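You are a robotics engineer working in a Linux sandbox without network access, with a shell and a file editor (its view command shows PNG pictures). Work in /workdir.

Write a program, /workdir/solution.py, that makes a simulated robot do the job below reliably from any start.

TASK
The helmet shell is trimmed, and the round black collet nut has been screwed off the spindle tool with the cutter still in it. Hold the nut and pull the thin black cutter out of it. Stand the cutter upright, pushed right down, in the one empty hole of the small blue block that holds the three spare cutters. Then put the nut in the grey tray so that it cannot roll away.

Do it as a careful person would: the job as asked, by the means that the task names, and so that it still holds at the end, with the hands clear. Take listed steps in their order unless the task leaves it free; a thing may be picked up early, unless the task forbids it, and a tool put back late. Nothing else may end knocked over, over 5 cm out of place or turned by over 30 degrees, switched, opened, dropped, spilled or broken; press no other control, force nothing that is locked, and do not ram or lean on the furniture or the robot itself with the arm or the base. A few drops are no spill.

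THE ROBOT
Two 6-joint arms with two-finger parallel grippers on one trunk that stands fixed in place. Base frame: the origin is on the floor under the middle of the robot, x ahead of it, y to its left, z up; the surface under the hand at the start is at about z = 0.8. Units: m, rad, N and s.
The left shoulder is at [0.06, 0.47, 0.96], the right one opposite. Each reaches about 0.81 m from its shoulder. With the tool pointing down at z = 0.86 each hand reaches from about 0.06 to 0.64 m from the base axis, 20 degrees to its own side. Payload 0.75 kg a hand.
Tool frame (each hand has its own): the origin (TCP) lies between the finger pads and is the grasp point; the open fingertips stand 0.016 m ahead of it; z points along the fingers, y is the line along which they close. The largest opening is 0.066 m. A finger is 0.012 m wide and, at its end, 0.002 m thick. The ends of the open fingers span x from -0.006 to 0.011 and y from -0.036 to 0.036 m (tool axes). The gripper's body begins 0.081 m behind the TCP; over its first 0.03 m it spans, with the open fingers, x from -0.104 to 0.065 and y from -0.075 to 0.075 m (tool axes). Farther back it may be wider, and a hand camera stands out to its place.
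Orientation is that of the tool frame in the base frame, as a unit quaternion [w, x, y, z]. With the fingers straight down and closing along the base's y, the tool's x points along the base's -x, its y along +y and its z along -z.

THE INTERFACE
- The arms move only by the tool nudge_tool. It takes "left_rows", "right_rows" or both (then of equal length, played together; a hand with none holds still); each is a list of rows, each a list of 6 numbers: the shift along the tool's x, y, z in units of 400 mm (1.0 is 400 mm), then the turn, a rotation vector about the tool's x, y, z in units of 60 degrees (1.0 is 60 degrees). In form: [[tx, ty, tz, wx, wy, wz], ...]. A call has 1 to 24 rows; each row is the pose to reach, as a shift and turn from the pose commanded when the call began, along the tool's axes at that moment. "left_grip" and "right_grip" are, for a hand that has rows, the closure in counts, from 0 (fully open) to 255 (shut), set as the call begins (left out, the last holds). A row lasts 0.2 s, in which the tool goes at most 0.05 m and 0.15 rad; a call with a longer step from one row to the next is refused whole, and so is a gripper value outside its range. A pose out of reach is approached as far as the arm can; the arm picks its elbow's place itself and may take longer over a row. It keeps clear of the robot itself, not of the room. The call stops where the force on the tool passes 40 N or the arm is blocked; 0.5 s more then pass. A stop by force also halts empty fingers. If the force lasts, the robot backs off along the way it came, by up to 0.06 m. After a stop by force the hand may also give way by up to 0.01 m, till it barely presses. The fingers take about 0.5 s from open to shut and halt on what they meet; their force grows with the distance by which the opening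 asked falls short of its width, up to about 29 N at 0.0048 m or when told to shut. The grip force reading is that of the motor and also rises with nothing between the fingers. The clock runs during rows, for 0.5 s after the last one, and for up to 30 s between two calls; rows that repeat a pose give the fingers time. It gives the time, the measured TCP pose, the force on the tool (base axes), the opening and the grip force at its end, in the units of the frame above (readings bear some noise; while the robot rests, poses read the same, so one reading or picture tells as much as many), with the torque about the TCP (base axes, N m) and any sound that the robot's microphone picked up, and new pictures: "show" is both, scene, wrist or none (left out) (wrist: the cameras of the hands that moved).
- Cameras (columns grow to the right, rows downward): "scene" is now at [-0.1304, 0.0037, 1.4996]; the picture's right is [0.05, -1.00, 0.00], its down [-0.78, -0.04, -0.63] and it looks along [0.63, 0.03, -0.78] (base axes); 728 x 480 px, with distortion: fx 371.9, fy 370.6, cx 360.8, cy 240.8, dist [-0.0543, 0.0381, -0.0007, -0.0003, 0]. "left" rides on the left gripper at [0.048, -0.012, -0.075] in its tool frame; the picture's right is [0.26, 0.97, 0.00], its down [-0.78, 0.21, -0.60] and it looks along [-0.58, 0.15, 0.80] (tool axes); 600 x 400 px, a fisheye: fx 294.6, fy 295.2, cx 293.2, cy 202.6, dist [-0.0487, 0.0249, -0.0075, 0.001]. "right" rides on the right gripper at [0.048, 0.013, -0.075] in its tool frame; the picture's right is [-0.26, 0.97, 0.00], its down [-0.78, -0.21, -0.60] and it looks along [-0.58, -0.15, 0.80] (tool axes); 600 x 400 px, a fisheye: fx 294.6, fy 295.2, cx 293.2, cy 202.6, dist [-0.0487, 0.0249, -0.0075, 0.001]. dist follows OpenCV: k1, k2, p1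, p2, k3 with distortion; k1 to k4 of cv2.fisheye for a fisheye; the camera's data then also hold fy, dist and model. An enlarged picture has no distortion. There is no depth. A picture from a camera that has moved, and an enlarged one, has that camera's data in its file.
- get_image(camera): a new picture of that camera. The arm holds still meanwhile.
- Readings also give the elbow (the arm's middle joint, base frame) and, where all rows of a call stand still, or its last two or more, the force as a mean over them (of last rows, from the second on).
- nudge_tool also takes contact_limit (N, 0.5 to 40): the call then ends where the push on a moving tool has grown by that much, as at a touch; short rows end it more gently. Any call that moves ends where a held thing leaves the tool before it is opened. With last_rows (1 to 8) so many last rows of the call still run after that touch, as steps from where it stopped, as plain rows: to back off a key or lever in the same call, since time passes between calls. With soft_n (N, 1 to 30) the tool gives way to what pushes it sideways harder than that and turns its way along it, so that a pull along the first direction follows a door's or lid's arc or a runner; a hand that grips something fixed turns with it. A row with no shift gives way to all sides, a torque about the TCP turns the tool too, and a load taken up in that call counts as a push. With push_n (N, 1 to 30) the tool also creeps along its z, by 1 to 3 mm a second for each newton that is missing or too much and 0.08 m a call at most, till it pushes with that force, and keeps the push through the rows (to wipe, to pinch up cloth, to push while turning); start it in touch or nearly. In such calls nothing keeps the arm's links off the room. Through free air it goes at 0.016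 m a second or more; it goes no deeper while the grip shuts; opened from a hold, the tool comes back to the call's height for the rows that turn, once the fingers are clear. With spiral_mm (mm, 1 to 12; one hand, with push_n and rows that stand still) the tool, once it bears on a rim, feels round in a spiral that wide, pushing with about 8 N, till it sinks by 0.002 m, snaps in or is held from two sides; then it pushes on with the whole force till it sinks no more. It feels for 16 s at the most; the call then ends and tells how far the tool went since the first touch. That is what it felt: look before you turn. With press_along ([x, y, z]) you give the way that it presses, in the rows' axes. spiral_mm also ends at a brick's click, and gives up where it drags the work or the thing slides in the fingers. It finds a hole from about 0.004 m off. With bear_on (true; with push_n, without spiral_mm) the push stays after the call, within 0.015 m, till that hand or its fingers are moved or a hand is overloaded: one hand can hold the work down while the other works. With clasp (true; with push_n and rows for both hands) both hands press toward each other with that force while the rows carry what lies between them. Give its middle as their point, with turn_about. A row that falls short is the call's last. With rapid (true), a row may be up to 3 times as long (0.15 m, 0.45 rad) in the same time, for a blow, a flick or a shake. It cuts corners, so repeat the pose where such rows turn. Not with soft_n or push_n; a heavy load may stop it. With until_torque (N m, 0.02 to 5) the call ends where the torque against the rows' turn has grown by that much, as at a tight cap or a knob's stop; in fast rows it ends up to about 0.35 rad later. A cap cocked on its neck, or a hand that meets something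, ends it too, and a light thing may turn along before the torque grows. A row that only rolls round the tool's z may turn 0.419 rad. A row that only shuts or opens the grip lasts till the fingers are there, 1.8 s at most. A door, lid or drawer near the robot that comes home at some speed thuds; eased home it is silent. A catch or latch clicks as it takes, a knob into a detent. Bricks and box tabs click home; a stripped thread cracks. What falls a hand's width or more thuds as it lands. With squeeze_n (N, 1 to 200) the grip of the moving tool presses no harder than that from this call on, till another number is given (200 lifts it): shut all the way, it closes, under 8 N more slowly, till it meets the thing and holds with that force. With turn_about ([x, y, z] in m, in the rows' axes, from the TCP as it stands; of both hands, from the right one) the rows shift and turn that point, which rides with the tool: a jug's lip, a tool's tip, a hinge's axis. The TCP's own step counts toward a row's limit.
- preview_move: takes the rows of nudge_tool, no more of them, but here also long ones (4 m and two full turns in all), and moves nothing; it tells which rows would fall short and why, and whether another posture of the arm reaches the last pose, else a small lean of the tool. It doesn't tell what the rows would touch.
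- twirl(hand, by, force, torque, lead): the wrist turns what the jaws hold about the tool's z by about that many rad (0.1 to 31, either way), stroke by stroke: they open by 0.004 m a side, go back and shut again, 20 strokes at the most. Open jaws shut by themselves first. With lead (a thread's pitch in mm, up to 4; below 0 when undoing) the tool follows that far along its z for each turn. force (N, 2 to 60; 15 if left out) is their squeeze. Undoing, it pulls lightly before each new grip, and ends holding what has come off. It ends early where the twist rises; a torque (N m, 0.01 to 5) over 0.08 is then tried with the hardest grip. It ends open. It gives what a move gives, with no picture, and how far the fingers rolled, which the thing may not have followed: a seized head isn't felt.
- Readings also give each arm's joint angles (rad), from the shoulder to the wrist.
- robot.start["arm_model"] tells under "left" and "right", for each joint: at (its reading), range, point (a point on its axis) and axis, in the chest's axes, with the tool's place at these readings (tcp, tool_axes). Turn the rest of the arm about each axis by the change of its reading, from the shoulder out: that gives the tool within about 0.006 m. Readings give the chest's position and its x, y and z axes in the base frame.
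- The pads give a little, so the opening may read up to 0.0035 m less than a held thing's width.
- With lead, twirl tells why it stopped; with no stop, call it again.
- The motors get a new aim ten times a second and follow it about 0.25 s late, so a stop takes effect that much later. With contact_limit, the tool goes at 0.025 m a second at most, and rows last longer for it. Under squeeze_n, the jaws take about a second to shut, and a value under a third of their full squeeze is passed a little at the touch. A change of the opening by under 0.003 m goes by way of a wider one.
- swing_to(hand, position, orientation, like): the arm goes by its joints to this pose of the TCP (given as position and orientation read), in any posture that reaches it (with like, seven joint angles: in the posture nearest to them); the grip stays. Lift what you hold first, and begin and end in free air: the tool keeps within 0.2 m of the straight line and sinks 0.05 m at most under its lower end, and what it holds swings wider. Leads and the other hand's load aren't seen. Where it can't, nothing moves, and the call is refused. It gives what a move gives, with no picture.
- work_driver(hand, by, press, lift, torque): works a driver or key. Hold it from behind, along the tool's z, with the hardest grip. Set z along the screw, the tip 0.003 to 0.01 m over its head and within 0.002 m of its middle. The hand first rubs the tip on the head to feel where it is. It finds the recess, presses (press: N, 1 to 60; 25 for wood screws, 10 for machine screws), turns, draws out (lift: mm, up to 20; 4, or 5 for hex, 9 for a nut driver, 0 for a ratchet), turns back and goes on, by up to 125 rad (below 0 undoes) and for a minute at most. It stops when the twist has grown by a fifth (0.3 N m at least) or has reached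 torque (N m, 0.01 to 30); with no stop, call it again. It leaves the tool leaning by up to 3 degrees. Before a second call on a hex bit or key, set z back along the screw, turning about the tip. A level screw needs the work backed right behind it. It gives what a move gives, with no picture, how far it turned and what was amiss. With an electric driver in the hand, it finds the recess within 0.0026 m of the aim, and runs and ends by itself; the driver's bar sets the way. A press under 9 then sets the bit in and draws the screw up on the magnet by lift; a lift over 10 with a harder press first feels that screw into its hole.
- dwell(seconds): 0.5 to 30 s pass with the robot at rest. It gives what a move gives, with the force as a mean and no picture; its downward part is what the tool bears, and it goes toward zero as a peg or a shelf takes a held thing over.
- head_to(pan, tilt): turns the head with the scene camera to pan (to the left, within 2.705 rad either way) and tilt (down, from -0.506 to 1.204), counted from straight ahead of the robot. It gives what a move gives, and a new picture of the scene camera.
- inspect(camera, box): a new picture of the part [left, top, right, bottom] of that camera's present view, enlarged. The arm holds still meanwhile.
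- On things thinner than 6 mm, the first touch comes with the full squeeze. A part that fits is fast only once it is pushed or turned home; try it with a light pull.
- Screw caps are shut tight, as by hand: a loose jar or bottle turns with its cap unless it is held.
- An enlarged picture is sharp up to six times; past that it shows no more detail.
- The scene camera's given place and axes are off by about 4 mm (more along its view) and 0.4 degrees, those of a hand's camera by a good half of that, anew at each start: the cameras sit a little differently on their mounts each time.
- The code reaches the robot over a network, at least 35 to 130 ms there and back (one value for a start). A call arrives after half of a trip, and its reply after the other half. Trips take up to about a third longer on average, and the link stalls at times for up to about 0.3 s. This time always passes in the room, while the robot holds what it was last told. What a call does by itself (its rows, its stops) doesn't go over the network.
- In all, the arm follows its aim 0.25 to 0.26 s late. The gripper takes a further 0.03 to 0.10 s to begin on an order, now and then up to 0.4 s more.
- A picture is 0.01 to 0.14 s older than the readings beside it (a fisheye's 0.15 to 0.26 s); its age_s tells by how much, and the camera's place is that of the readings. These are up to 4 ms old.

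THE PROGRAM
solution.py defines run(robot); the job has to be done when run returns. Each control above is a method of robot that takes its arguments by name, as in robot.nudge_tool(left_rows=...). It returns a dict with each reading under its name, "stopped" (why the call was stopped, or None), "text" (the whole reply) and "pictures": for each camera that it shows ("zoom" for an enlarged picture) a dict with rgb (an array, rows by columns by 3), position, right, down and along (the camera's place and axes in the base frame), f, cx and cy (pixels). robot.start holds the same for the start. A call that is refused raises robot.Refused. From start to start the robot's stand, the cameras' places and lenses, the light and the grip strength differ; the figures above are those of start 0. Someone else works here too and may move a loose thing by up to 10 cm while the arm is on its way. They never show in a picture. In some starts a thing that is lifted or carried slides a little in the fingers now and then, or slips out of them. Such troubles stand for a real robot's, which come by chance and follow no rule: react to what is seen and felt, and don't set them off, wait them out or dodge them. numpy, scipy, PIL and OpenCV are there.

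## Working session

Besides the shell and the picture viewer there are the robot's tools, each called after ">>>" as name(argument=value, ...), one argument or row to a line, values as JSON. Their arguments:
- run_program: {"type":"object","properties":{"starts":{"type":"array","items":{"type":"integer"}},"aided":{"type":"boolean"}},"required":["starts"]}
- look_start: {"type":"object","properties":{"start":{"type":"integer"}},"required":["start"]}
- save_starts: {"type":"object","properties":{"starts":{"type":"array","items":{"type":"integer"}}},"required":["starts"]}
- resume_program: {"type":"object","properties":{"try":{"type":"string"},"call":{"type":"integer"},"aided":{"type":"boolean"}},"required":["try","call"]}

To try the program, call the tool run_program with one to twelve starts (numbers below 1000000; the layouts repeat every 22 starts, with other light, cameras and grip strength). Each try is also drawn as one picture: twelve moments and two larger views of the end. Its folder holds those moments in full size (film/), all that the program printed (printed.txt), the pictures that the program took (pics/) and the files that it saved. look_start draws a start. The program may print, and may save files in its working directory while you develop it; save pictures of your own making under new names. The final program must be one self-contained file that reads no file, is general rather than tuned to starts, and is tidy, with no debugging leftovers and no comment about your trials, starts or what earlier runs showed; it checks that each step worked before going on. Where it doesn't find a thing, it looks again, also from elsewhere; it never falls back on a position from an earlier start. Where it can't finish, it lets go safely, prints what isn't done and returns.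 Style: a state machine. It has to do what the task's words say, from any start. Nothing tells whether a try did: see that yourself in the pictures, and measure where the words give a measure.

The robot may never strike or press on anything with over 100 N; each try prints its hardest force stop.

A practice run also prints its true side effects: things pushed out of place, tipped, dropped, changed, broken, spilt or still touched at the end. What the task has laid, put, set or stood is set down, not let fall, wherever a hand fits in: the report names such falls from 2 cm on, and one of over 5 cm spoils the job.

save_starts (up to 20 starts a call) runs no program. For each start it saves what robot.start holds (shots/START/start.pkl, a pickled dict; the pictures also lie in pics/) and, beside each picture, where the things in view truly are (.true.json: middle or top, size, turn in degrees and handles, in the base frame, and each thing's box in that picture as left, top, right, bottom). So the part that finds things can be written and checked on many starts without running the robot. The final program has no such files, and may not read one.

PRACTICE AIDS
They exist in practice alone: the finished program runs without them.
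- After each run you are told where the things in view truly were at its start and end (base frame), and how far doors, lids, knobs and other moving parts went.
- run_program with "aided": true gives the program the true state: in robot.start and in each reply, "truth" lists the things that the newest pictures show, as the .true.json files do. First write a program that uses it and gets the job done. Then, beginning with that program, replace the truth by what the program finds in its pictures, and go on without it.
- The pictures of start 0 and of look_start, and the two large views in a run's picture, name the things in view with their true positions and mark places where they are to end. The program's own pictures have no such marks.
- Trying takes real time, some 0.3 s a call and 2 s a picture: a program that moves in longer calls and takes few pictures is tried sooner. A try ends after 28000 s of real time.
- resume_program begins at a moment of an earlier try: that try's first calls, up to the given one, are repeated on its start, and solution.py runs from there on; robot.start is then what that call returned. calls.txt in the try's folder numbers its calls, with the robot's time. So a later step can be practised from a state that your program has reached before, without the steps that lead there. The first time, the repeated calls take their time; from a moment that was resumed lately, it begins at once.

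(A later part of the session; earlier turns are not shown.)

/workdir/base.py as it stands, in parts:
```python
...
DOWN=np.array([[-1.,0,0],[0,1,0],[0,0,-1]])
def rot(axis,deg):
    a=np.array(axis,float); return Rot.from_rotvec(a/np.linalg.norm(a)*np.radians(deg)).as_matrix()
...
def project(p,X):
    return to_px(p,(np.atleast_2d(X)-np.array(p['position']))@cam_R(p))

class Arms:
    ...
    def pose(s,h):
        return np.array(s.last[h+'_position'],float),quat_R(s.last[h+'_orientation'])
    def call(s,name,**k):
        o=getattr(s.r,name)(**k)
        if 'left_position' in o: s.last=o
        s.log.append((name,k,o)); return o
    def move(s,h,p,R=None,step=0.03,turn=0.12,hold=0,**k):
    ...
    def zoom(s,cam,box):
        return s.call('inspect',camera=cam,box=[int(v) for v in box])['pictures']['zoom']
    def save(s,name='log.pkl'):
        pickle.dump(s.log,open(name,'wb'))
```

>>> run_program(
  starts=[0],
  aided=true,
)

```text
start 0: the program ran to its end; ended at 9 s after 10 calls; force stops 0; side effects: none; picture: runs/004_start0/film.png
truly, at the start (base frame, m): collet nut middle [0.47, 0.0, 0.812], turned -90.0 degrees; black router burr middle [0.47, 0.0, 0.839], turned -90.0 degrees; fourth burr stand hole top [0.45, 0.125, 0.808], turned -90.0 degrees; scrap tray middle [0.45, -0.19, 0.822], turned -90.0 degrees; thick router burr middle [0.45, 0.155, 0.833], turned -90.0 degrees; slim router burr middle [0.45, 0.185, 0.833], turned -90.0 degrees; burr stand middle [0.45, 0.17, 0.815], turned -90.0 degrees; medium router burr middle [0.45, 0.215, 0.833], turned -90.0 degrees; toggle clamp lever middle [0.629, -0.297, 0.917], turned to -0.0 degrees (shut 0.0, open 62.0); spindle tool middle [0.69, 0.141, 0.867], turned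 0.0 degrees
truly, at the end (base frame, m): collet nut middle [0.47, 0.0, 0.812], turned -90.0 degrees; black router burr middle [0.47, 0.0, 0.839], turned -90.0 degrees; fourth burr stand hole top [0.45, 0.125, 0.808], turned -90.0 degrees; scrap tray middle [0.45, -0.19, 0.822], turned -90.0 degrees; thick router burr middle [0.45, 0.155, 0.833], turned -90.0 degrees; burr stand middle [0.45, 0.17, 0.815], turned -90.0 degrees; slim router burr middle [0.45, 0.185, 0.833], turned -90.0 degrees; medium router burr middle [0.45, 0.215, 0.833], turned -90.0 degrees; spindle tool middle [0.69, 0.141, 0.867], turned 0.0 degrees; toggle clamp lever middle [0.629, -0.297, 0.917], turned to -0.0 degrees (shut 0.0, open 62.0); spindle cable middle [0.799, 0.308, 0.817]; toggle clamp arm middle [0.768, -0.297, 0.916], turned to 0.0 degrees (shut -1.0, open 100.0)
truly, parts that move: toggle clamp lever turns from 0 (shut) to 62 (open) degrees: -0 at the start, -0 to -0 on the way, -0 at the end; toggle clamp arm turns from -1 (shut) to 100 (open) degrees: 0 at the start, 0 to 0 on the way, 0 at the end
es: [0.929, 0.403, 0.0, 1.164, -0.003, 1.59, 0.927]
left_elbow: [0.164, 0.3319, 1.212]
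right_position: [0.3297, -0.1297, 1.0142]
right_orientation: [-0.004, -0.001, 1.0, -0.004]
right_force: [5.2, 6.6, 3.7]
right_ft_torque: [-0.21, 0.26, -0.01]
right_opening: 0.066
right_grasp_force: 0.2
right_joint angles: [0.901, 0.271, 0.0, 1.365, 0.002, 1.52, 0.897]
right_elbow: [0.145, -0.3621, 1.2329]
chest position: [-0.0001, -0.0, 0.96]
chest axes: [[1.0, 0.0, 0.0], [0.0, 1.0, 0.0], [0.0, 0.0, 1.0]]
head pan, tilt: [-0.002, 0.859]
{'position': array([-0.1285, -0.    ,  1.5022]), 'right': array([-0.0011, -1.    ,  0.    ]), 'down': array([-0.7574,  0.0008, -0.653 ]), 'along': array([ 6.530e-01, -7.000e-04, -7.574e-01]), 'f': 2954.0, 'cx': 370.4, 'cy': 293.7, 'age_s': 0.026, 'rgb': (479, 728, 3)}
{'position': array([-0.1285, -0.    ,  1.5022]), 'right': array([-0.0011, -1.    ,  0.    ]), 'down': array([-0.7574,  0.0008, -0.653 ]), 'along': array([ 6.530e-01, -7.000e-04, -7.574e-01]), 'f': 2941.9, 'cx': 934.1, 'cy': 237.8, 'age_s': 0.052, 'rgb': (479, 728, 3)}
7.91 times; it has an f, cx and cy of its own
right cmd [ 0.33 -0.25  1.02] err mm [ 1.1  1.9 -3.2] deg [-0.11  0.46 -0.11] F [8.6, 9.0, 2.6] open 0.066 0.0 None
left cmd [0.45  0.125 0.9  ] err mm [-3.1 -0.1  5.1] deg [-0.11  0.34  0.  ] F [-14.5, 12.8, -0.8] open 0.066 0.1 None
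t: 4.8
left_position: [0.4469, 0.1249, 0.9051]
left_orientation: [-0.003, 0.0, 1.0, -0.001]
left_force: [-14.5, 12.8, -0.8]
left_ft_torque: [0.19, 0.22, 0.03]
left_opening: 0.066
left_grasp_force: 0.1
left_joint angles: [0.726, 0.634, 0.0, 1.143, 0.005, 1.368, 0.724]
left_elbow: [0.2288, 0.3199, 1.166]
right_position: [0.3308, -0.2483, 1.0169]
right_orientation: [-0.004, 0.0, 1.0, -0.001]
right_force: [2.8, 4.4, -3.0]
right_ft_torque: [0.16, -0.34, -0.03]
right_opening: 0.066
right_grasp_force: 0.0
right_joint angles: [0.684, -0.016, 0.0, 1.735, 0.003, 1.431, 0.682]
right_elbow: [0.102, -0.4351, 1.2609]
left joints allow a turn about the tool's z of: [3.665, -2.269]
chest position: [-0.0001, -0.0, 0.96]
chest axes: [[1.0, 0.0, 0.0], [0.0, 1.0, 0.0], [0.0, 0.0, 1.0]]
head pan, tilt: [-0.002, 0.859]
left cmd [0.47 0.   0.93] err mm [-7.3 46.9 -7.2] deg [-0.34  0.   -0.23] F [-4.4, 5.8, 2.0] open 0.066 0.1 None
left cmd [0.47 0.   0.9 ] err mm [ -8.9  48.3 -29.3] deg [ 1.26  1.6  -0.11] F [24.3, -25.6, -0.8] open 0.066 0.1 None
left cmd [0.47 0.   0.92] err mm [-7.2 46.6 -7.1] deg [-0.34  0.   -0.11] F [4.1, -3.9, 4.2] open 0.0 22.6 None
```

```bash
cd /workdir; ls -R runs/004_start0; cat runs/004_start0/calls.txt | cut -c1-200; python3 -c "
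import pickle
L=pickle.load(open('runs/004_start0/log.pkl','rb'))
print(L[4][2].keys()); print(L[4][2]['truth'])
print(L[6][2]['text'])
"
```

```text
runs/004_start0:
calls.txt
film
film.png
log.pkl
pics
printed.txt
solution.py

runs/004_start0/film:
00_0s.png
01_0s.png
02_1s.png
03_1s.png
04_1s.png
05_5s.png
06_5s.png
07_7s.png
08_7s.png
09_7s.png
10_9s.png
11_9s.png

runs/004_start0/pics:
000_left.json
000_left.png
000_right.json
000_right.png
000_scene.json
000_scene.png
001_scene.json
001_scene.png
002_zoom.json
002_zoom.png
003_zoom.json
003_zoom.png
005_left.json
005_left.png
005_scene.json
005_scene.png
006_zoom.json
006_zoom.png
008_left.json
008_left.png
008_scene.json
008_scene.png
009_zoom.json
009_zoom.png
010_left.json
010_left.png
1 1.1 s head_to
2 1.2 s inspect
3 1.3 s inspect
4 3.1 s nudge_tool
5 4.8 s nudge_tool
6 4.9 s inspect
7 6.4 s nudge_tool
8 7.4 s nudge_tool
9 7.5 s inspect
10 9.1 s nudge_tool
dict_keys(['stopped', 'text', 't', 'left_position', 'left_orientation', 'left_force', 'left_ft_torque', 'left_opening', 'left_grasp_force', 'left_joint angles', 'left_elbow', 'right_position', 'right_orientation', 'right_force', 'right_ft_torque', 'right_opening', 'right_grasp_force', 'right_joint angles', 'right_elbow', "left joints allow a turn about the tool's z of", 'chest position', 'chest axes', 'head pan, tilt', 'truth', 'pictures'])
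[{'name': 'collet nut', 'centre': [0.47, 0.0, 0.812], 'size': [0.042, 0.04, 0.024], 'yaw': -90.0, 'tilt': 0, 'foot_top_z': [0.8, 0.823]}, {'name': 'black router burr', 'centre': [0.47, 0.0, 0.839], 'size': [0.008, 0.008, 0.05], 'yaw': -90.0, 'tilt': 0, 'foot_top_z': [0.814, 0.864]}, {'name': 'fourth burr stand hole', 'top': [0.45, 0.125, 0.808], 'size': [0.009, 0.009], 'yaw': -90.0}, {'name': 'scrap tray', 'centre': [0.45, -0.19, 0.822], 'size': [0.2, 0.15, 0.045], 'yaw': -90.0, 'tilt': 0, 'foot_top_z': [0.8, 0.845]}, {'name': 'thick router burr', 'centre': [0.45, 0.155, 0.833], 'size': [0.009, 0.008, 0.05], 'yaw': -90.0, 'tilt': 0, 'foot_top_z': [0.808, 0.858]}, {'name': 'slim router burr', 'centre': [0.45, 0.185, 0.833], 'size': [0.008, 0.008, 0.05], 'yaw': -90.0, 'tilt': 0, 'foot_top_z': [0.808, 0.858]}, {'name': 'burr stand', 'centre': [0.45, 0.17, 0.815], 'size': [0.124, 0.044, 0.03], 'yaw': -90.0, 'tilt': 0, 'foot_top_z': [0.8, 0.83]}, {'name': 'medium router burr', 'centre': [0.45, 0.215, 0.833], 'size': [0.008, 0.008, 0.05], 'yaw': -90.0, 'tilt': 0, 'foot_top_z': [0.808, 0.858]}, {'name': 'spindle tool', 'centre': [0.69, 0.141, 0.867], 'size': [0.092, 0.134, 0.268], 'yaw': 0.0, 'tilt': 90, 'foot_top_z': [0.8, 0.934]}, {'name': 'toggle clamp lever', 'centre': [0.629, -0.297, 0.917], 'handles': [[0.603, -0.297, 0.918]], 'moves': 'turns', 'axis': [0.0, 1.0, 0.0], 'pivot': [0.68, -0.297, 0.9], 'now': -0.0, 'shut_open': [0.0, 62.0]}, {'name': 'spindle cable', 'centre': [0.799, 0.308, 0.817], 'corners': [[0.931, 0.049, 0.805], [0.91, 0.47, 0.836], [0.648, 0.554, 0.805], [0.827, 0.024, 0.805]], 'top_z': 0.919}, {'name': 'toggle clamp arm', 'centre': [0.768, -0.297, 0.916], 'moves': 'turns', 'axis': [0.0, -1.0, 0.0], 'pivot': [0.718, -0.297, 0.922], 'now': 0.0, 'shut_open':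 [-1.0, 100.0]}]
t: 6.4
left_position: [0.4627, 0.0469, 0.9228]
left_orientation: [0.0, 0.002, 1.0, -0.003]
left_force: [-4.4, 5.8, 2.0]
left_ft_torque: [-0.28, -0.13, -0.08]
left_opening: 0.066
left_grasp_force: 0.1
left_joint angles: [0.808, 1.08, 0.0, 0.241, 0.005, 1.817, 0.806]
left_elbow: [0.2622, 0.2579, 1.0491]
left hand out of reach, approached as far as the arm can: row 4 (row 4: the arm is stretched; short by 0.023 m and 0.0 rad)
right_position: [0.3308, -0.2485, 1.0171]
right_orientation: [-0.004, 0.001, 1.0, -0.001]
right_force: [3.9, 4.1, -2.3]
right_ft_torque: [0.17, -0.35, -0.04]
right_opening: 0.066
right_grasp_force: 0.1
right_joint angles: [0.684, -0.016, 0.0, 1.735, 0.005, 1.433, 0.682]
right_elbow: [0.102, -0.4351, 1.2609]
left joints allow a turn about the tool's z of: [3.84, -2.094]
chest position: [-0.0001, -0.0, 0.96]
chest axes: [[1.0, 0.0, 0.0], [0.0, 1.0, 0.0], [0.0, 0.0, 1.0]]
head pan, tilt: [-0.002, 0.859]
```

View /workdir/runs/004_start0/film.png

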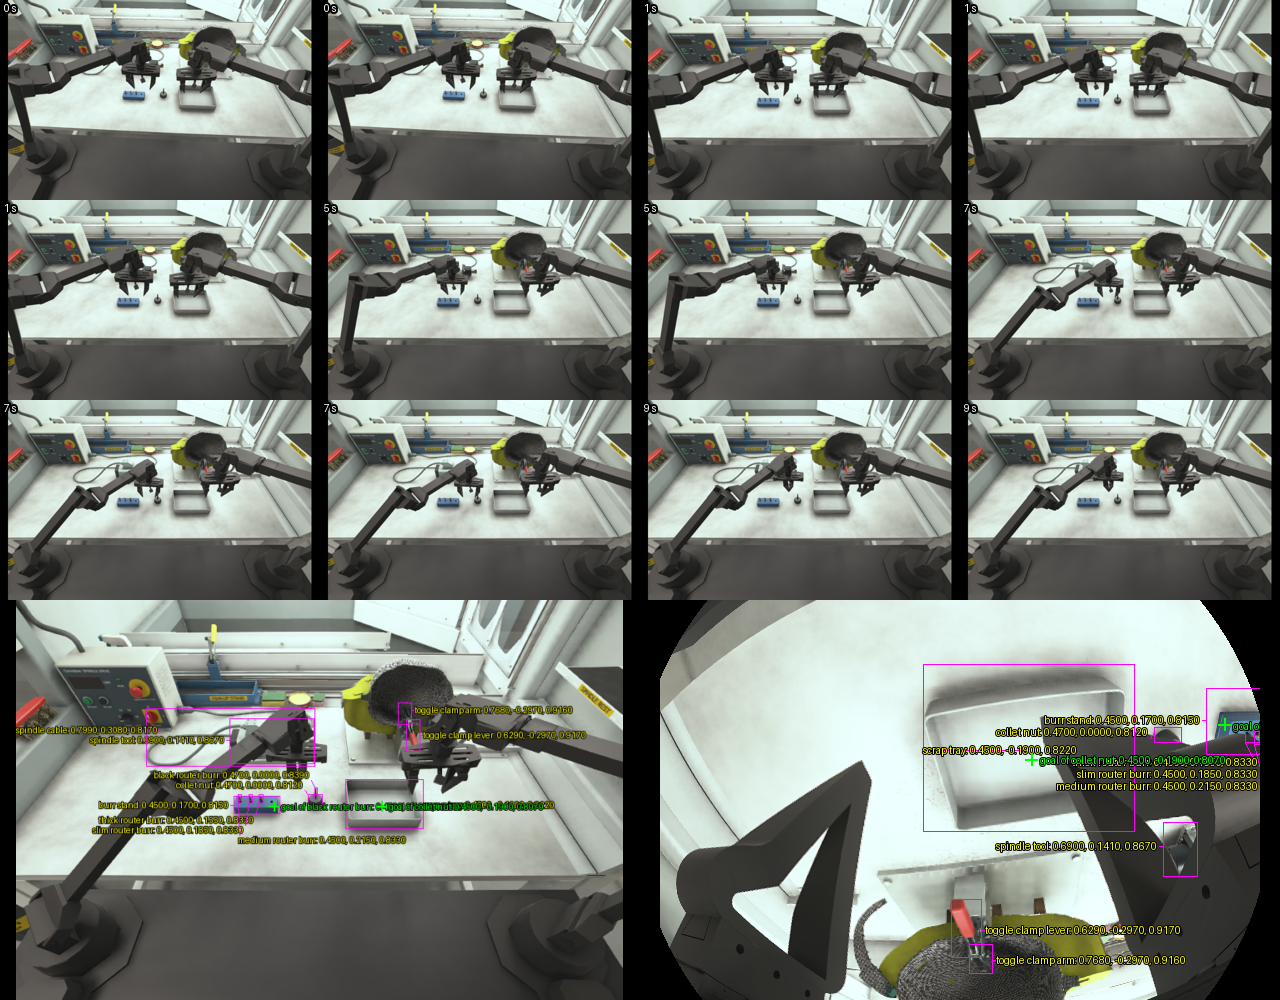

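```bash
cd /workdir; cat > mont.py <<'E'
import sys,cv2,numpy as np
def mont(ims,cols,h=None,out='m.png'):
    ims=[cv2.imread(i) if isinstance(i,str) else i for i in ims]
    if h: ims=[cv2.resize(i,(int(i.shape[1]*h/i.shape[0]),h),interpolation=cv2.INTER_AREA if i.shape[0]>h else cv2.INTER_CUBIC) for i in ims]
    H=max(i.shape[0] for i in ims); W=max(i.shape[1] for i in ims)
    rows=(len(ims)+cols-1)//cols; M=np.zeros((rows*H,cols*W,3),np.uint8)
    for k,i in enumerate(ims): M[k//cols*H:k//cols*H+i.shape[0],k%cols*W:k%cols*W+i.shape[1]]=i
    cv2.imwrite(out,M)
if __name__=='__main__': mont(sys.argv[3:],int(sys.argv[1]),int(sys.argv[2]) or None)
E
cd runs/004_start0/pics; python3 ../../../mont.py 2 0 002_zoom.png 003_zoom.png 005_left.png 006_zoom.png 009_zoom.png 010_left.png; mv m.png /workdir; cat 006_zoom.json
```

```text
{"position": [0.4004, 0.1117, 0.9805], "right": [-0.2555, 0.9668, 0.0015], "down": [0.7791, 0.205, 0.5924], "along": [0.5724, 0.1525, -0.8056], "f": 785.1, "cx": 277.3, "cy": 373.1, "age_s": 0.214}
```

View /workdir/m.png

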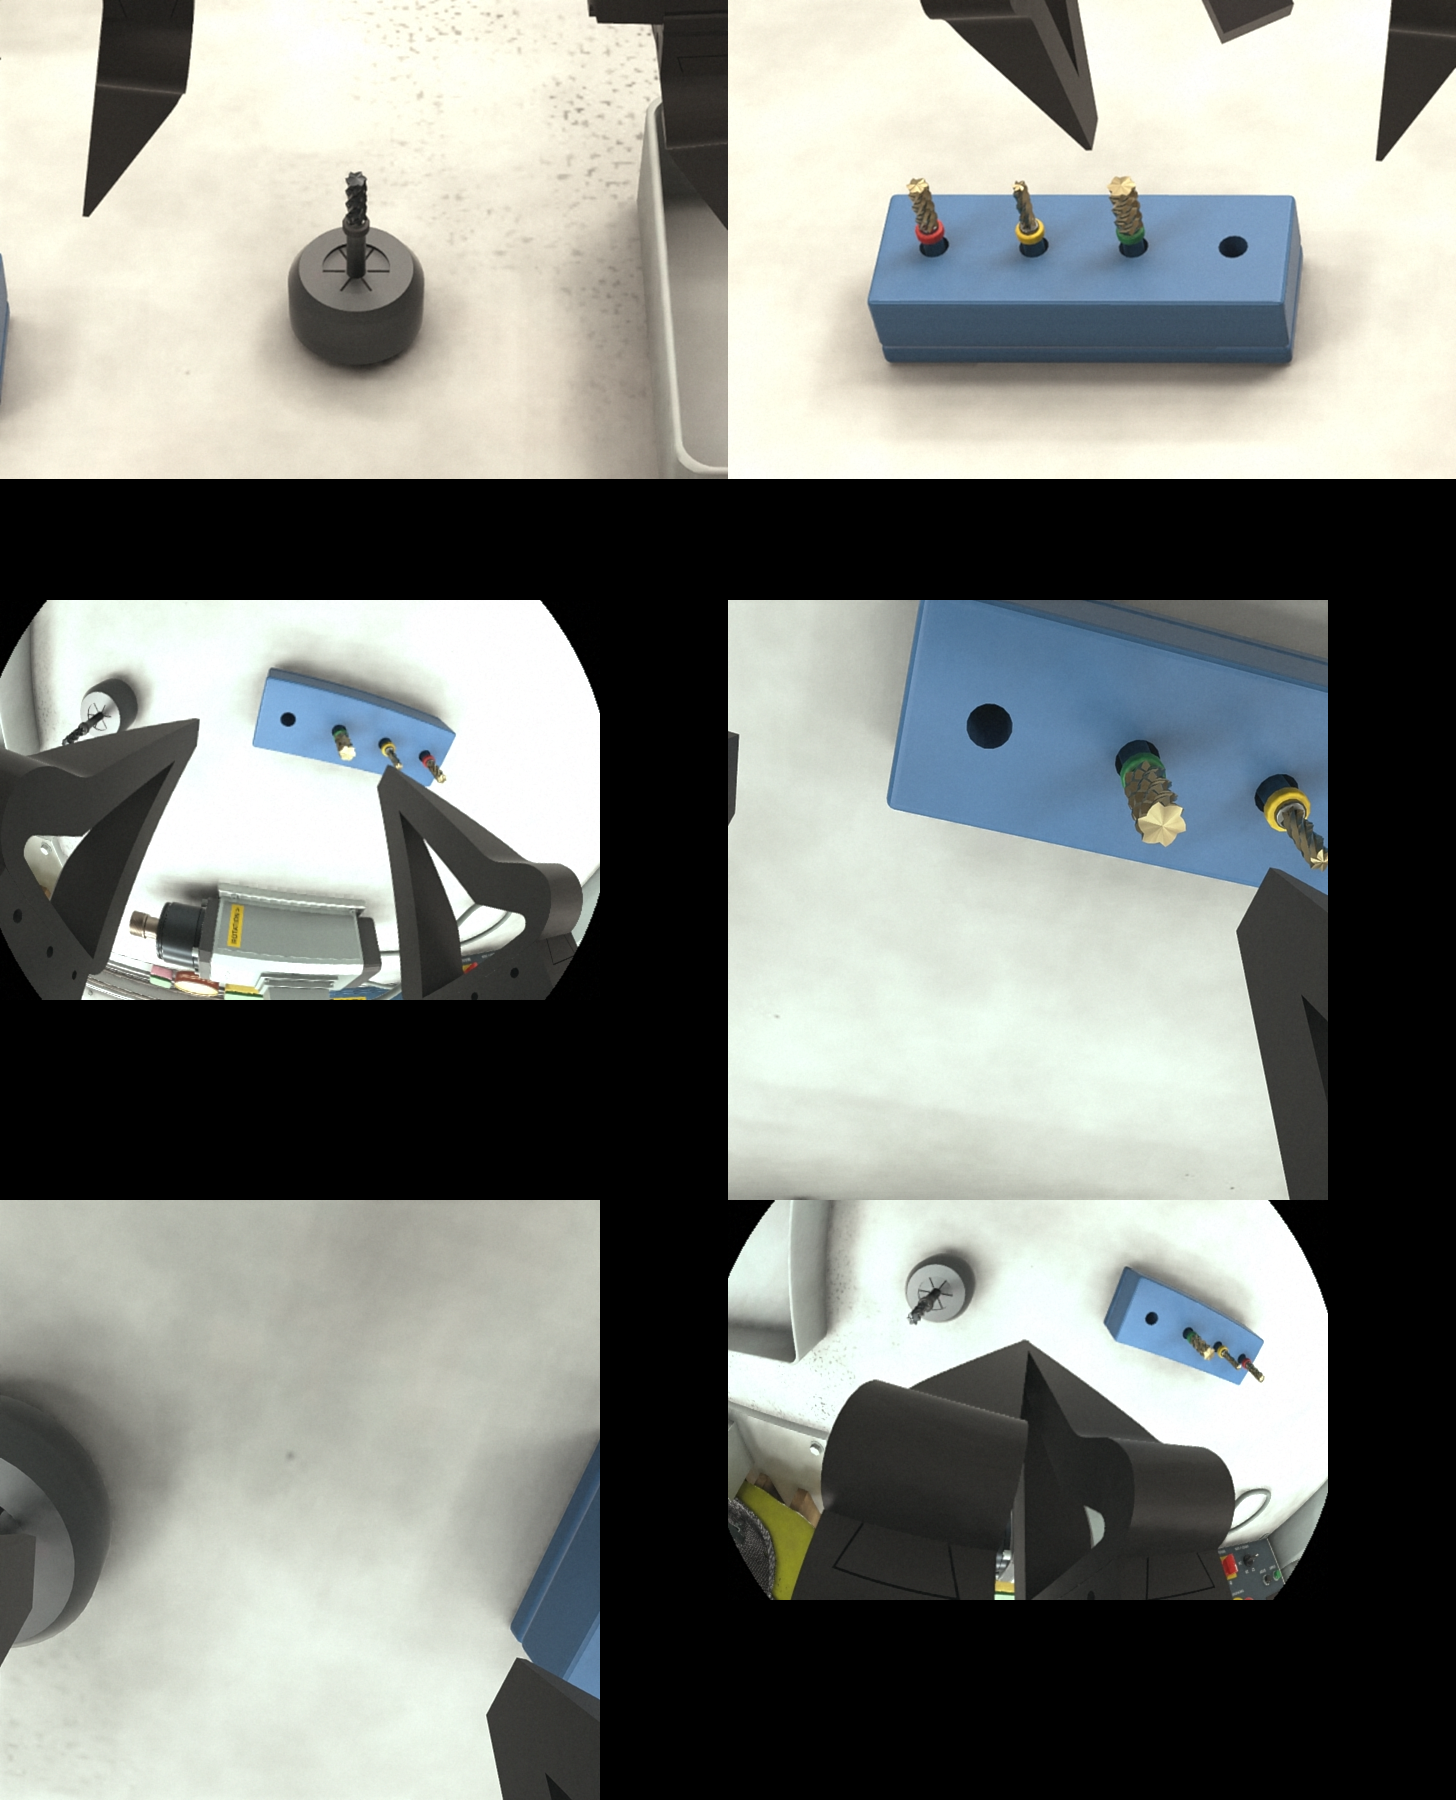

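```bash
cd /workdir; cat base.py > solution.py; cat >> solution.py <<'E'
def run(robot):
    A=Arms(robot)
    o=A.call('head_to',pan=0.0,tilt=0.75); p=o['pictures']['scene']
    A.move('right',[0.25,-0.35,1.05],DOWN)
    C=p['position']; P=np.array([0.32,-0.0,1.12])
    v=P+[0,0.07,0]-C; v/=np.linalg.norm(v)
    z=np.array([0,-1.,0]); z-=v*(z@v); z/=np.linalg.norm(z)
    R=np.column_stack([np.cross(v,z),v,z])
    A.move('left',[0.33,0.05,1.12],DOWN)
    A.move('left',P,rot([0,0,1],-90)@rot([0,1,0],-60)@DOWN)
    def shot():
        q,Q=A.pose('left'); u=project(p,q-Q[:,2]*0.08)[0]; A.zoom('scene',[u[0]-100,u[1]-85,u[0]+100,u[1]+85])
    A.move('left',P,R); shot()
    A.move('left',P,R@rot([0,0,1],-90)); shot()
    A.move('left',P,R@rot([0,0,1],-90),grip=235,hold=4); shot()
    A.move('left',P,rot([0,0,1],-90)@rot([0,1,0],-60)@DOWN)
    R=rot([0,0,1],-40)@rot([0,1,0],-50)@DOWN
    P=np.array([0.43,0.125,0.92])
    A.move('left',P+[0,0,0.05],R)
    A.move('left',P,R)
    for i in range(3):
        A.call('dwell',seconds=1.0); print('dwell',A.last['left_position'],A.last['left_force'])
    for ax in range(3):
        for d in [1,2,3,4,6,8,10,8,6,4,2,0,-2,-4,-6,-8,-6,-4,-2,0]:
            e=np.zeros(3); e[ax]=d*1e-3
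            A.move('left',P+e,R,hold=1); A.log[-1][1]['cmd']=A.cmd['left']
    A.save()
E
```

```text
(no output)
```

>>> run_program(
  starts=[0],
)

```text
start 0: the program ran to its end; ended at 88 s after 76 calls; force stops 0; side effects: none; picture: runs/005_start0/film.png
truly, at the start (base frame, m): collet nut middle [0.47, 0.0, 0.812], turned -90.0 degrees; black router burr middle [0.47, 0.0, 0.839], turned -90.0 degrees; fourth burr stand hole top [0.45, 0.125, 0.808], turned -90.0 degrees; scrap tray middle [0.45, -0.19, 0.822], turned -90.0 degrees; thick router burr middle [0.45, 0.155, 0.833], turned -90.0 degrees; slim router burr middle [0.45, 0.185, 0.833], turned -90.0 degrees; burr stand middle [0.45, 0.17, 0.815], turned -90.0 degrees; medium router burr middle [0.45, 0.215, 0.833], turned -90.0 degrees; toggle clamp lever middle [0.629, -0.297, 0.917], turned to -0.0 degrees (shut 0.0, open 62.0); spindle tool middle [0.69, 0.141, 0.867], turned 0.0 degrees
truly, at the end (base frame, m): collet nut middle [0.47, 0.0, 0.812], turned -90.0 degrees; black router burr middle [0.47, 0.0, 0.839], turned -90.0 degrees; fourth burr stand hole top [0.45, 0.125, 0.808], turned -90.0 degrees; scrap tray middle [0.45, -0.19, 0.822], turned -90.0 degrees; thick router burr middle [0.45, 0.155, 0.833], turned -90.0 degrees; slim router burr middle [0.45, 0.185, 0.833], turned -90.0 degrees; burr stand middle [0.45, 0.17, 0.815], turned -90.0 degrees; medium router burr middle [0.45, 0.215, 0.833], turned -90.0 degrees; spindle tool middle [0.69, 0.141, 0.867], turned 0.0 degrees; toggle clamp lever middle [0.629, -0.297, 0.917], turned to -0.0 degrees (shut 0.0, open 62.0); spindle cable middle [0.799, 0.308, 0.817]
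truly, parts that move: toggle clamp lever turns from 0 (shut) to 62 (open) degrees: -0 at the start, -0 to -0 on the way, -0 at the end
 [-0.26 -0.14  0.04] F [1.7, -6.4, -1.1] open 0.0053 0.0 None
left cmd [0.43  0.125 0.92 ] err mm [1.  3.5 9.2] deg [-0.18  0.1   0.04] F [2.8, -6.7, -1.9] open 0.0053 0.1 None
left cmd [0.43  0.125 0.921] err mm [0.9 3.7 8. ] deg [-0.18  0.1   0.04] F [1.5, -6.4, -0.9] open 0.0053 0.1 None
left cmd [0.43  0.125 0.922] err mm [0.7 3.9 6.7] deg [-0.18  0.1   0.04] F [3.7, -6.5, -2.8] open 0.0053 0.0 None
left cmd [0.43  0.125 0.923] err mm [0.2 4.  5.2] deg [-0.14  0.19  0.02] F [5.5, -5.8, -3.2] open 0.0053 0.0 None
left cmd [0.43  0.125 0.924] err mm [-0.1  4.2  3.9] deg [-0.09  0.34  0.04] F [2.6, -1.6, -2.7] open 0.0053 0.1 None
left cmd [0.43  0.125 0.926] err mm [-0.5  4.9  1.2] deg [0.19 0.51 0.13] F [3.2, -1.7, -3.6] open 0.0053 0.0 None
left cmd [0.43  0.125 0.928] err mm [-1.   5.5 -1.9] deg [ 0.54  0.87 -0.05] F [5.0, -4.2, -4.8] open 0.0053 0.1 None
left cmd [0.43  0.125 0.93 ] err mm [-1.7  6.1 -4.6] deg [0.73 1.08 0.  ] F [4.1, -0.5, -6.2] open 0.0053 0.1 None
left cmd [0.43  0.125 0.928] err mm [-1.3  6.3 -2.3] deg [ 0.77  1.06 -0.1 ] F [3.0, -3.1, -5.0] open 0.0053 0.2 None
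left cmd [0.43  0.125 0.926] err mm [-0.9  6.4  0.3] deg [0.79 0.95 0.06] F [2.8, -3.5, -2.6] open 0.0053 0.0 None
left cmd [0.43  0.125 0.924] err mm [-0.2  5.6  3.6] deg [ 0.5   0.62 -0.15] F [1.3, -3.2, -0.5] open 0.0053 0.1 None
left cmd [0.43  0.125 0.922] err mm [0.4 5.2 6.7] deg [0.19 0.35 0.02] F [1.0, -2.3, -0.4] open 0.0053 0.0 None
left cmd [0.43  0.125 0.92 ] err mm [1.  4.9 9.2] deg [ 0.05  0.13 -0.13] F [0.0, -1.8, 1.9] open 0.0053 0.0 None
left cmd [0.43  0.125 0.918] err mm [ 1.5  4.4 12. ] deg [-0.15  0.03 -0.09] F [0.2, -0.5, 1.7] open 0.0053 0.0 None
left cmd [0.43  0.125 0.916] err mm [ 1.6  4.2 14.3] deg [-0.26 -0.14  0.04] F [-2.1, 1.2, 2.1] open 0.0053 0.1 None
left cmd [0.43  0.125 0.914] err mm [ 2.6  3.8 16.3] deg [-0.54 -0.32  0.18] F [-1.8, 0.8, 2.4] open 0.0053 0.1 None
left cmd [0.43  0.125 0.912] err mm [ 2.5  3.2 16.8] deg [-0.45 -0.35 -0.01] F [-1.2, -0.8, 1.7] open 0.0053 0.2 None
left cmd [0.43  0.125 0.914] err mm [ 2.3  3.3 14.5] deg [-0.64 -0.28  0.14] F [0.7, -2.1, -0.4] open 0.0053 0.1 None
left cmd [0.43  0.125 0.916] err mm [ 1.9  3.5 11.7] deg [-0.55 -0.04  0.14] F [0.2, -0.7, -0.2] open 0.0053 0.1 None
left cmd [0.43  0.125 0.918] err mm [1.3 3.7 9.2] deg [-0.56  0.24  0.1 ] F [2.9, -1.6, -2.2] open 0.0053 0.1 None
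left cmd [0.43  0.125 0.92 ] err mm [1.  4.  6.7] deg [-0.46  0.2   0.14] F [3.3, -1.3, -1.8] open 0.0053 0.0 None
```

```bash
cd /workdir; cat runs/005_start0/printed.txt | cut -c1-120| head -55; cd runs/005_start0/pics; ls; python3 ../../../mont.py 3 0 *_zoom.png; mv m.png /workdir
```

```text
right cmd [ 0.25 -0.35  1.05] err mm [ 2.7  3.4 -0.5] deg [ 0.34 -0.11 -0.11] F [8.6, 7.5, 6.1] open 0.066 0.0 None
left cmd [0.33 0.05 1.12] err mm [ 1.7  7.2 -8. ] deg [-0.34 -0.46  0.  ] F [-4.6, 8.8, -3.3] open 0.066 0.1 None
left cmd [ 0.32 -0.    1.12] err mm [ 0.2  6.  -8.3] deg [-0.27 -0.76 -0.03] F [3.5, -4.8, 4.2] open 0.066 0.0 None
left cmd [ 0.32 -0.    1.12] err mm [  3.4   5.1 -15.7] deg [0.64 0.03 0.01] F [9.4, -7.7, 1.0] open 0.066 0.1 None
left cmd [ 0.32 -0.    1.12] err mm [  1.8   5.4 -15.9] deg [ 0.51  0.12 -0.16] F [2.4, -3.7, -2.2] open 0.066 0.1 None
left cmd [ 0.32 -0.    1.12] err mm [  1.5   5.5 -16.1] deg [ 0.51  0.12 -0.16] F [3.5, -4.7, -1.4] open 0.0053 0.0 None
left cmd [ 0.32 -0.    1.12] err mm [  2.5   6.1 -27.4] deg [ 1.32  1.56 -0.06] F [1.9, -1.0, -7.2] open 0.0053 0.1 None
left cmd [0.43  0.125 0.97 ] err mm [ 0.9  5.1 -4.2] deg [-0.73 -0.52  0.14] F [-2.3, -0.9, 3.3] open 0.0053 0.0 None
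left cmd [0.43  0.125 0.92 ] err mm [ 1.3  3.9 17.2] deg [-0.75 -0.13 -0.07] F [-1.8, -1.7, 2.5] open 0.0053 0.1 None
dwell [0.4311, 0.1291, 0.9367] [-2.4, -2.3, 3.7]
dwell [0.4311, 0.1293, 0.9362] [-1.7, -2.0, 4.6]
dwell [0.4309, 0.1294, 0.9357] [-2.5, -0.4, 2.7]
left cmd [0.431 0.125 0.92 ] err mm [ 0.2  4.7 14.9] deg [-0.37 -0.27 -0.13] F [-4.8, 2.0, 3.1] open 0.0053 0.0 None
left cmd [0.432 0.125 0.92 ] err mm [-0.6  4.7 14.8] deg [-0.43 -0.14 -0.19] F [-4.5, 2.4, 2.7] open 0.0053 0.1 None
left cmd [0.433 0.125 0.92 ] err mm [-1.2  4.8 12.8] deg [-0.23 -0.21 -0.1 ] F [-6.8, 5.3, 4.6] open 0.0053 0.0 None
left cmd [0.434 0.125 0.92 ] err mm [-1.4  5.1 12. ] deg [-0.18 -0.06 -0.08] F [-7.6, 6.9, 4.3] open 0.0053 0.0 None
left cmd [0.436 0.125 0.92 ] err mm [-2.3  5.8 11.3] deg [-0.23 -0.05  0.02] F [-8.5, 7.7, 3.3] open 0.0053 0.1 None
left cmd [0.438 0.125 0.92 ] err mm [-2.8  5.5 10.9] deg [-0.13 -0.08  0.07] F [-9.7, 7.6, 3.4] open 0.0053 0.1 None
left cmd [0.44  0.125 0.92 ] err mm [-2.3  5.7 10.6] deg [-0.23 -0.05  0.02] F [-9.0, 7.5, 3.8] open 0.0053 0.0 None
left cmd [0.438 0.125 0.92 ] err mm [-0.3  5.5 10.7] deg [-0.26  0.02  0.15] F [-5.0, 5.3, 1.2] open 0.0053 0.0 None
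left cmd [0.436 0.125 0.92 ] err mm [ 1.8  5.5 10.7] deg [-0.18 -0.06 -0.08] F [1.8, -1.5, -0.2] open 0.0053 0.0 None
left cmd [0.434 0.125 0.92 ] err mm [2.5 4.8 9.9] deg [-0.21 -0.    0.06] F [4.5, -5.2, -1.3] open 0.0053 0.1 None
left cmd [0.432 0.125 0.92 ] err mm [2.9 4.3 9.4] deg [-0.14  0.19  0.02] F [6.0, -4.8, -1.5] open 0.0053 0.2 None
left cmd [0.43  0.125 0.92 ] err mm [2.1 4.7 6.4] deg [-0.01  0.42 -0.07] F [8.0, -6.4, -3.5] open 0.0053 0.1 None
left cmd [0.428 0.125 0.92 ] err mm [2.3 4.6 5.1] deg [ 0.03  0.52 -0.09] F [9.3, -6.5, -3.6] open 0.0053 0.0 None
left cmd [0.426 0.125 0.92 ] err mm [2.7 4.8 3.5] deg [0.28 0.59 0.02] F [9.2, -7.5, -4.6] open 0.0053 0.0 None
left cmd [0.424 0.125 0.92 ] err mm [2.1 4.7 1.5] deg [ 0.37  0.71 -0.06] F [10.4, -9.2, -6.5] open 0.0053 0.0 None
left cmd [0.422 0.125 0.92 ] err mm [2.2 4.3 1.5] deg [ 0.51  0.78 -0.03] F [11.5, -9.4, -6.1] open 0.0053 0.0 None
left cmd [0.424 0.125 0.92 ] err mm [0.2 4.4 1.7] deg [ 0.63  0.68 -0.12] F [7.9, -8.7, -3.8] open 0.0053 0.0 None
left cmd [0.426 0.125 0.92 ] err mm [-1.4  5.2  1.6] deg [0.42 0.7  0.09] F [2.2, -3.3, -3.0] open 0.0053 0.1 None
left cmd [0.428 0.125 0.92 ] err mm [-2.   6.3  2. ] deg [0.52 0.66 0.13] F [-1.5, 0.3, -0.2] open 0.0053 0.0 None
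left cmd [0.43  0.125 0.92 ] err mm [-2.5  6.3  3.3] deg [0.34 0.45 0.08] F [-3.8, 3.1, 1.0] open 0.0053 0.0 None
left cmd [0.43  0.126 0.92 ] err mm [-1.6  5.7  3.8] deg [0.24 0.49 0.04] F [-2.3, 0.0, -1.1] open 0.0053 0.1 None
left cmd [0.43  0.127 0.92 ] err mm [-0.4  5.1  4.1] deg [0.19 0.35 0.02] F [0.2, -1.3, -0.3] open 0.0053 0.0 None
left cmd [0.43  0.128 0.92 ] err mm [-0.4  4.1  4.2] deg [0.19 0.35 0.02] F [2.5, -4.4, -2.1] open 0.0053 0.0 None
left cmd [0.43  0.129 0.92 ] err mm [0.  3.6 4.2] deg [0.19 0.35 0.02] F [4.4, -7.7, -3.2] open 0.0053 0.1 None
left cmd [0.43  0.131 0.92 ] err mm [0.6 3.1 4. ] deg [0.19 0.35 0.02] F [6.8, -8.9, -3.6] open 0.0053 0.2 None
left cmd [0.43  0.133 0.92 ] err mm [0.1 3.6 1.8] deg [0.42 0.7  0.09] F [8.1, -10.4, -4.7] open 0.0053 0.1 None
left cmd [0.43  0.135 0.92 ] err mm [1.  3.6 1. ] deg [0.42 0.7  0.09] F [8.8, -10.4, -4.9] open 0.0053 0.2 None
left cmd [0.43  0.133 0.92 ] err mm [0.8 5.7 1. ] deg [0.38 0.71 0.18] F [7.7, -6.6, -4.6] open 0.0053 0.0 None
left cmd [0.43  0.131 0.92 ] err mm [-0.1  7.1  0.9] deg [0.29 0.91 0.25] F [5.0, -0.4, -4.5] open 0.0053 0.0 None
left cmd [0.43  0.129 0.92 ] err mm [-0.9  8.   1.1] deg [0.32 0.85 0.12] F [-0.2, 3.8, -2.0] open 0.0053 0.0 None
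left cmd [0.43  0.127 0.92 ] err mm [-0.8  7.9  3.1] deg [ 0.21  0.72 -0.04] F [-1.7, 4.6, -0.6] open 0.0053 0.0 None
left cmd [0.43  0.125 0.92 ] err mm [-0.6  7.9  5.1] deg [0.05 0.56 0.19] F [-1.6, 6.6, -0.6] open 0.0053 0.2 None
left cmd [0.43  0.123 0.92 ] err mm [-0.6  6.8  7.3] deg [-0.06  0.28 -0.09] F [-3.3, 5.9, 0.7] open 0.0053 0.1 None
left cmd [0.43  0.121 0.92 ] err mm [-0.5  7.8  8.2] deg [-0.1   0.18 -0.07] F [-5.0, 7.5, 2.5] open 0.0053 0.0 None
left cmd [0.43  0.119 0.92 ] err mm [-0.2  7.7 10.5] deg [-0.4   0.07  0.21] F [-7.1, 9.1, 2.6] open 0.0053 0.0 None
left cmd [0.43  0.117 0.92 ] err mm [-0.2  7.4 11.6] deg [-0.36 -0.11 -0.01] F [-7.1, 10.8, 4.7] open 0.0053 0.1 None
left cmd [0.43  0.119 0.92 ] err mm [-0.1  5.3 11.7] deg [-0.26 -0.14  0.04] F [-3.5, 3.0, 3.0] open 0.0053 0.1 None
left cmd [0.43  0.121 0.92 ] err mm [ 0.6  3.9 11.9] deg [-0.27 -0.3  -0.08] F [-0.8, -2.6, 2.0] open 0.0053 0.0 None
left cmd [0.43  0.123 0.92 ] err mm [ 1.3  3.5 10.8] deg [-0.26 -0.14  0.04] F [1.7, -6.4, -1.1] open 0.0053 0.0 None
left cmd [0.43  0.125 0.92 ] err mm [1.  3.5 9.2] deg [-0.18  0.1   0.04] F [2.8, -6.7, -1.9] open 0.0053 0.1 None
left cmd [0.43  0.125 0.921] err mm [0.9 3.7 8. ] deg [-0.18  0.1   0.04] F [1.5, -6.4, -0.9] open 0.0053 0.1 None
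left cmd [0.43  0.125 0.922] err mm [0.7 3.9 6.7] deg [-0.18  0.1   0.04] F [3.7, -6.5, -2.8] open 0.0053 0.0 None
left cmd [0.43  0.125 0.923] err mm [0.2 4.  5.2] deg [-0.14  0.19  0.02] F [5.5, -5.8, -3.2] open 0.0053 0.0 None
000_left.json
000_left.png
000_right.json
000_right.png
000_scene.json
000_scene.png
001_scene.json
001_scene.png
007_zoom.json
007_zoom.png
010_zoom.json
010_zoom.png
012_zoom.json
012_zoom.png
```

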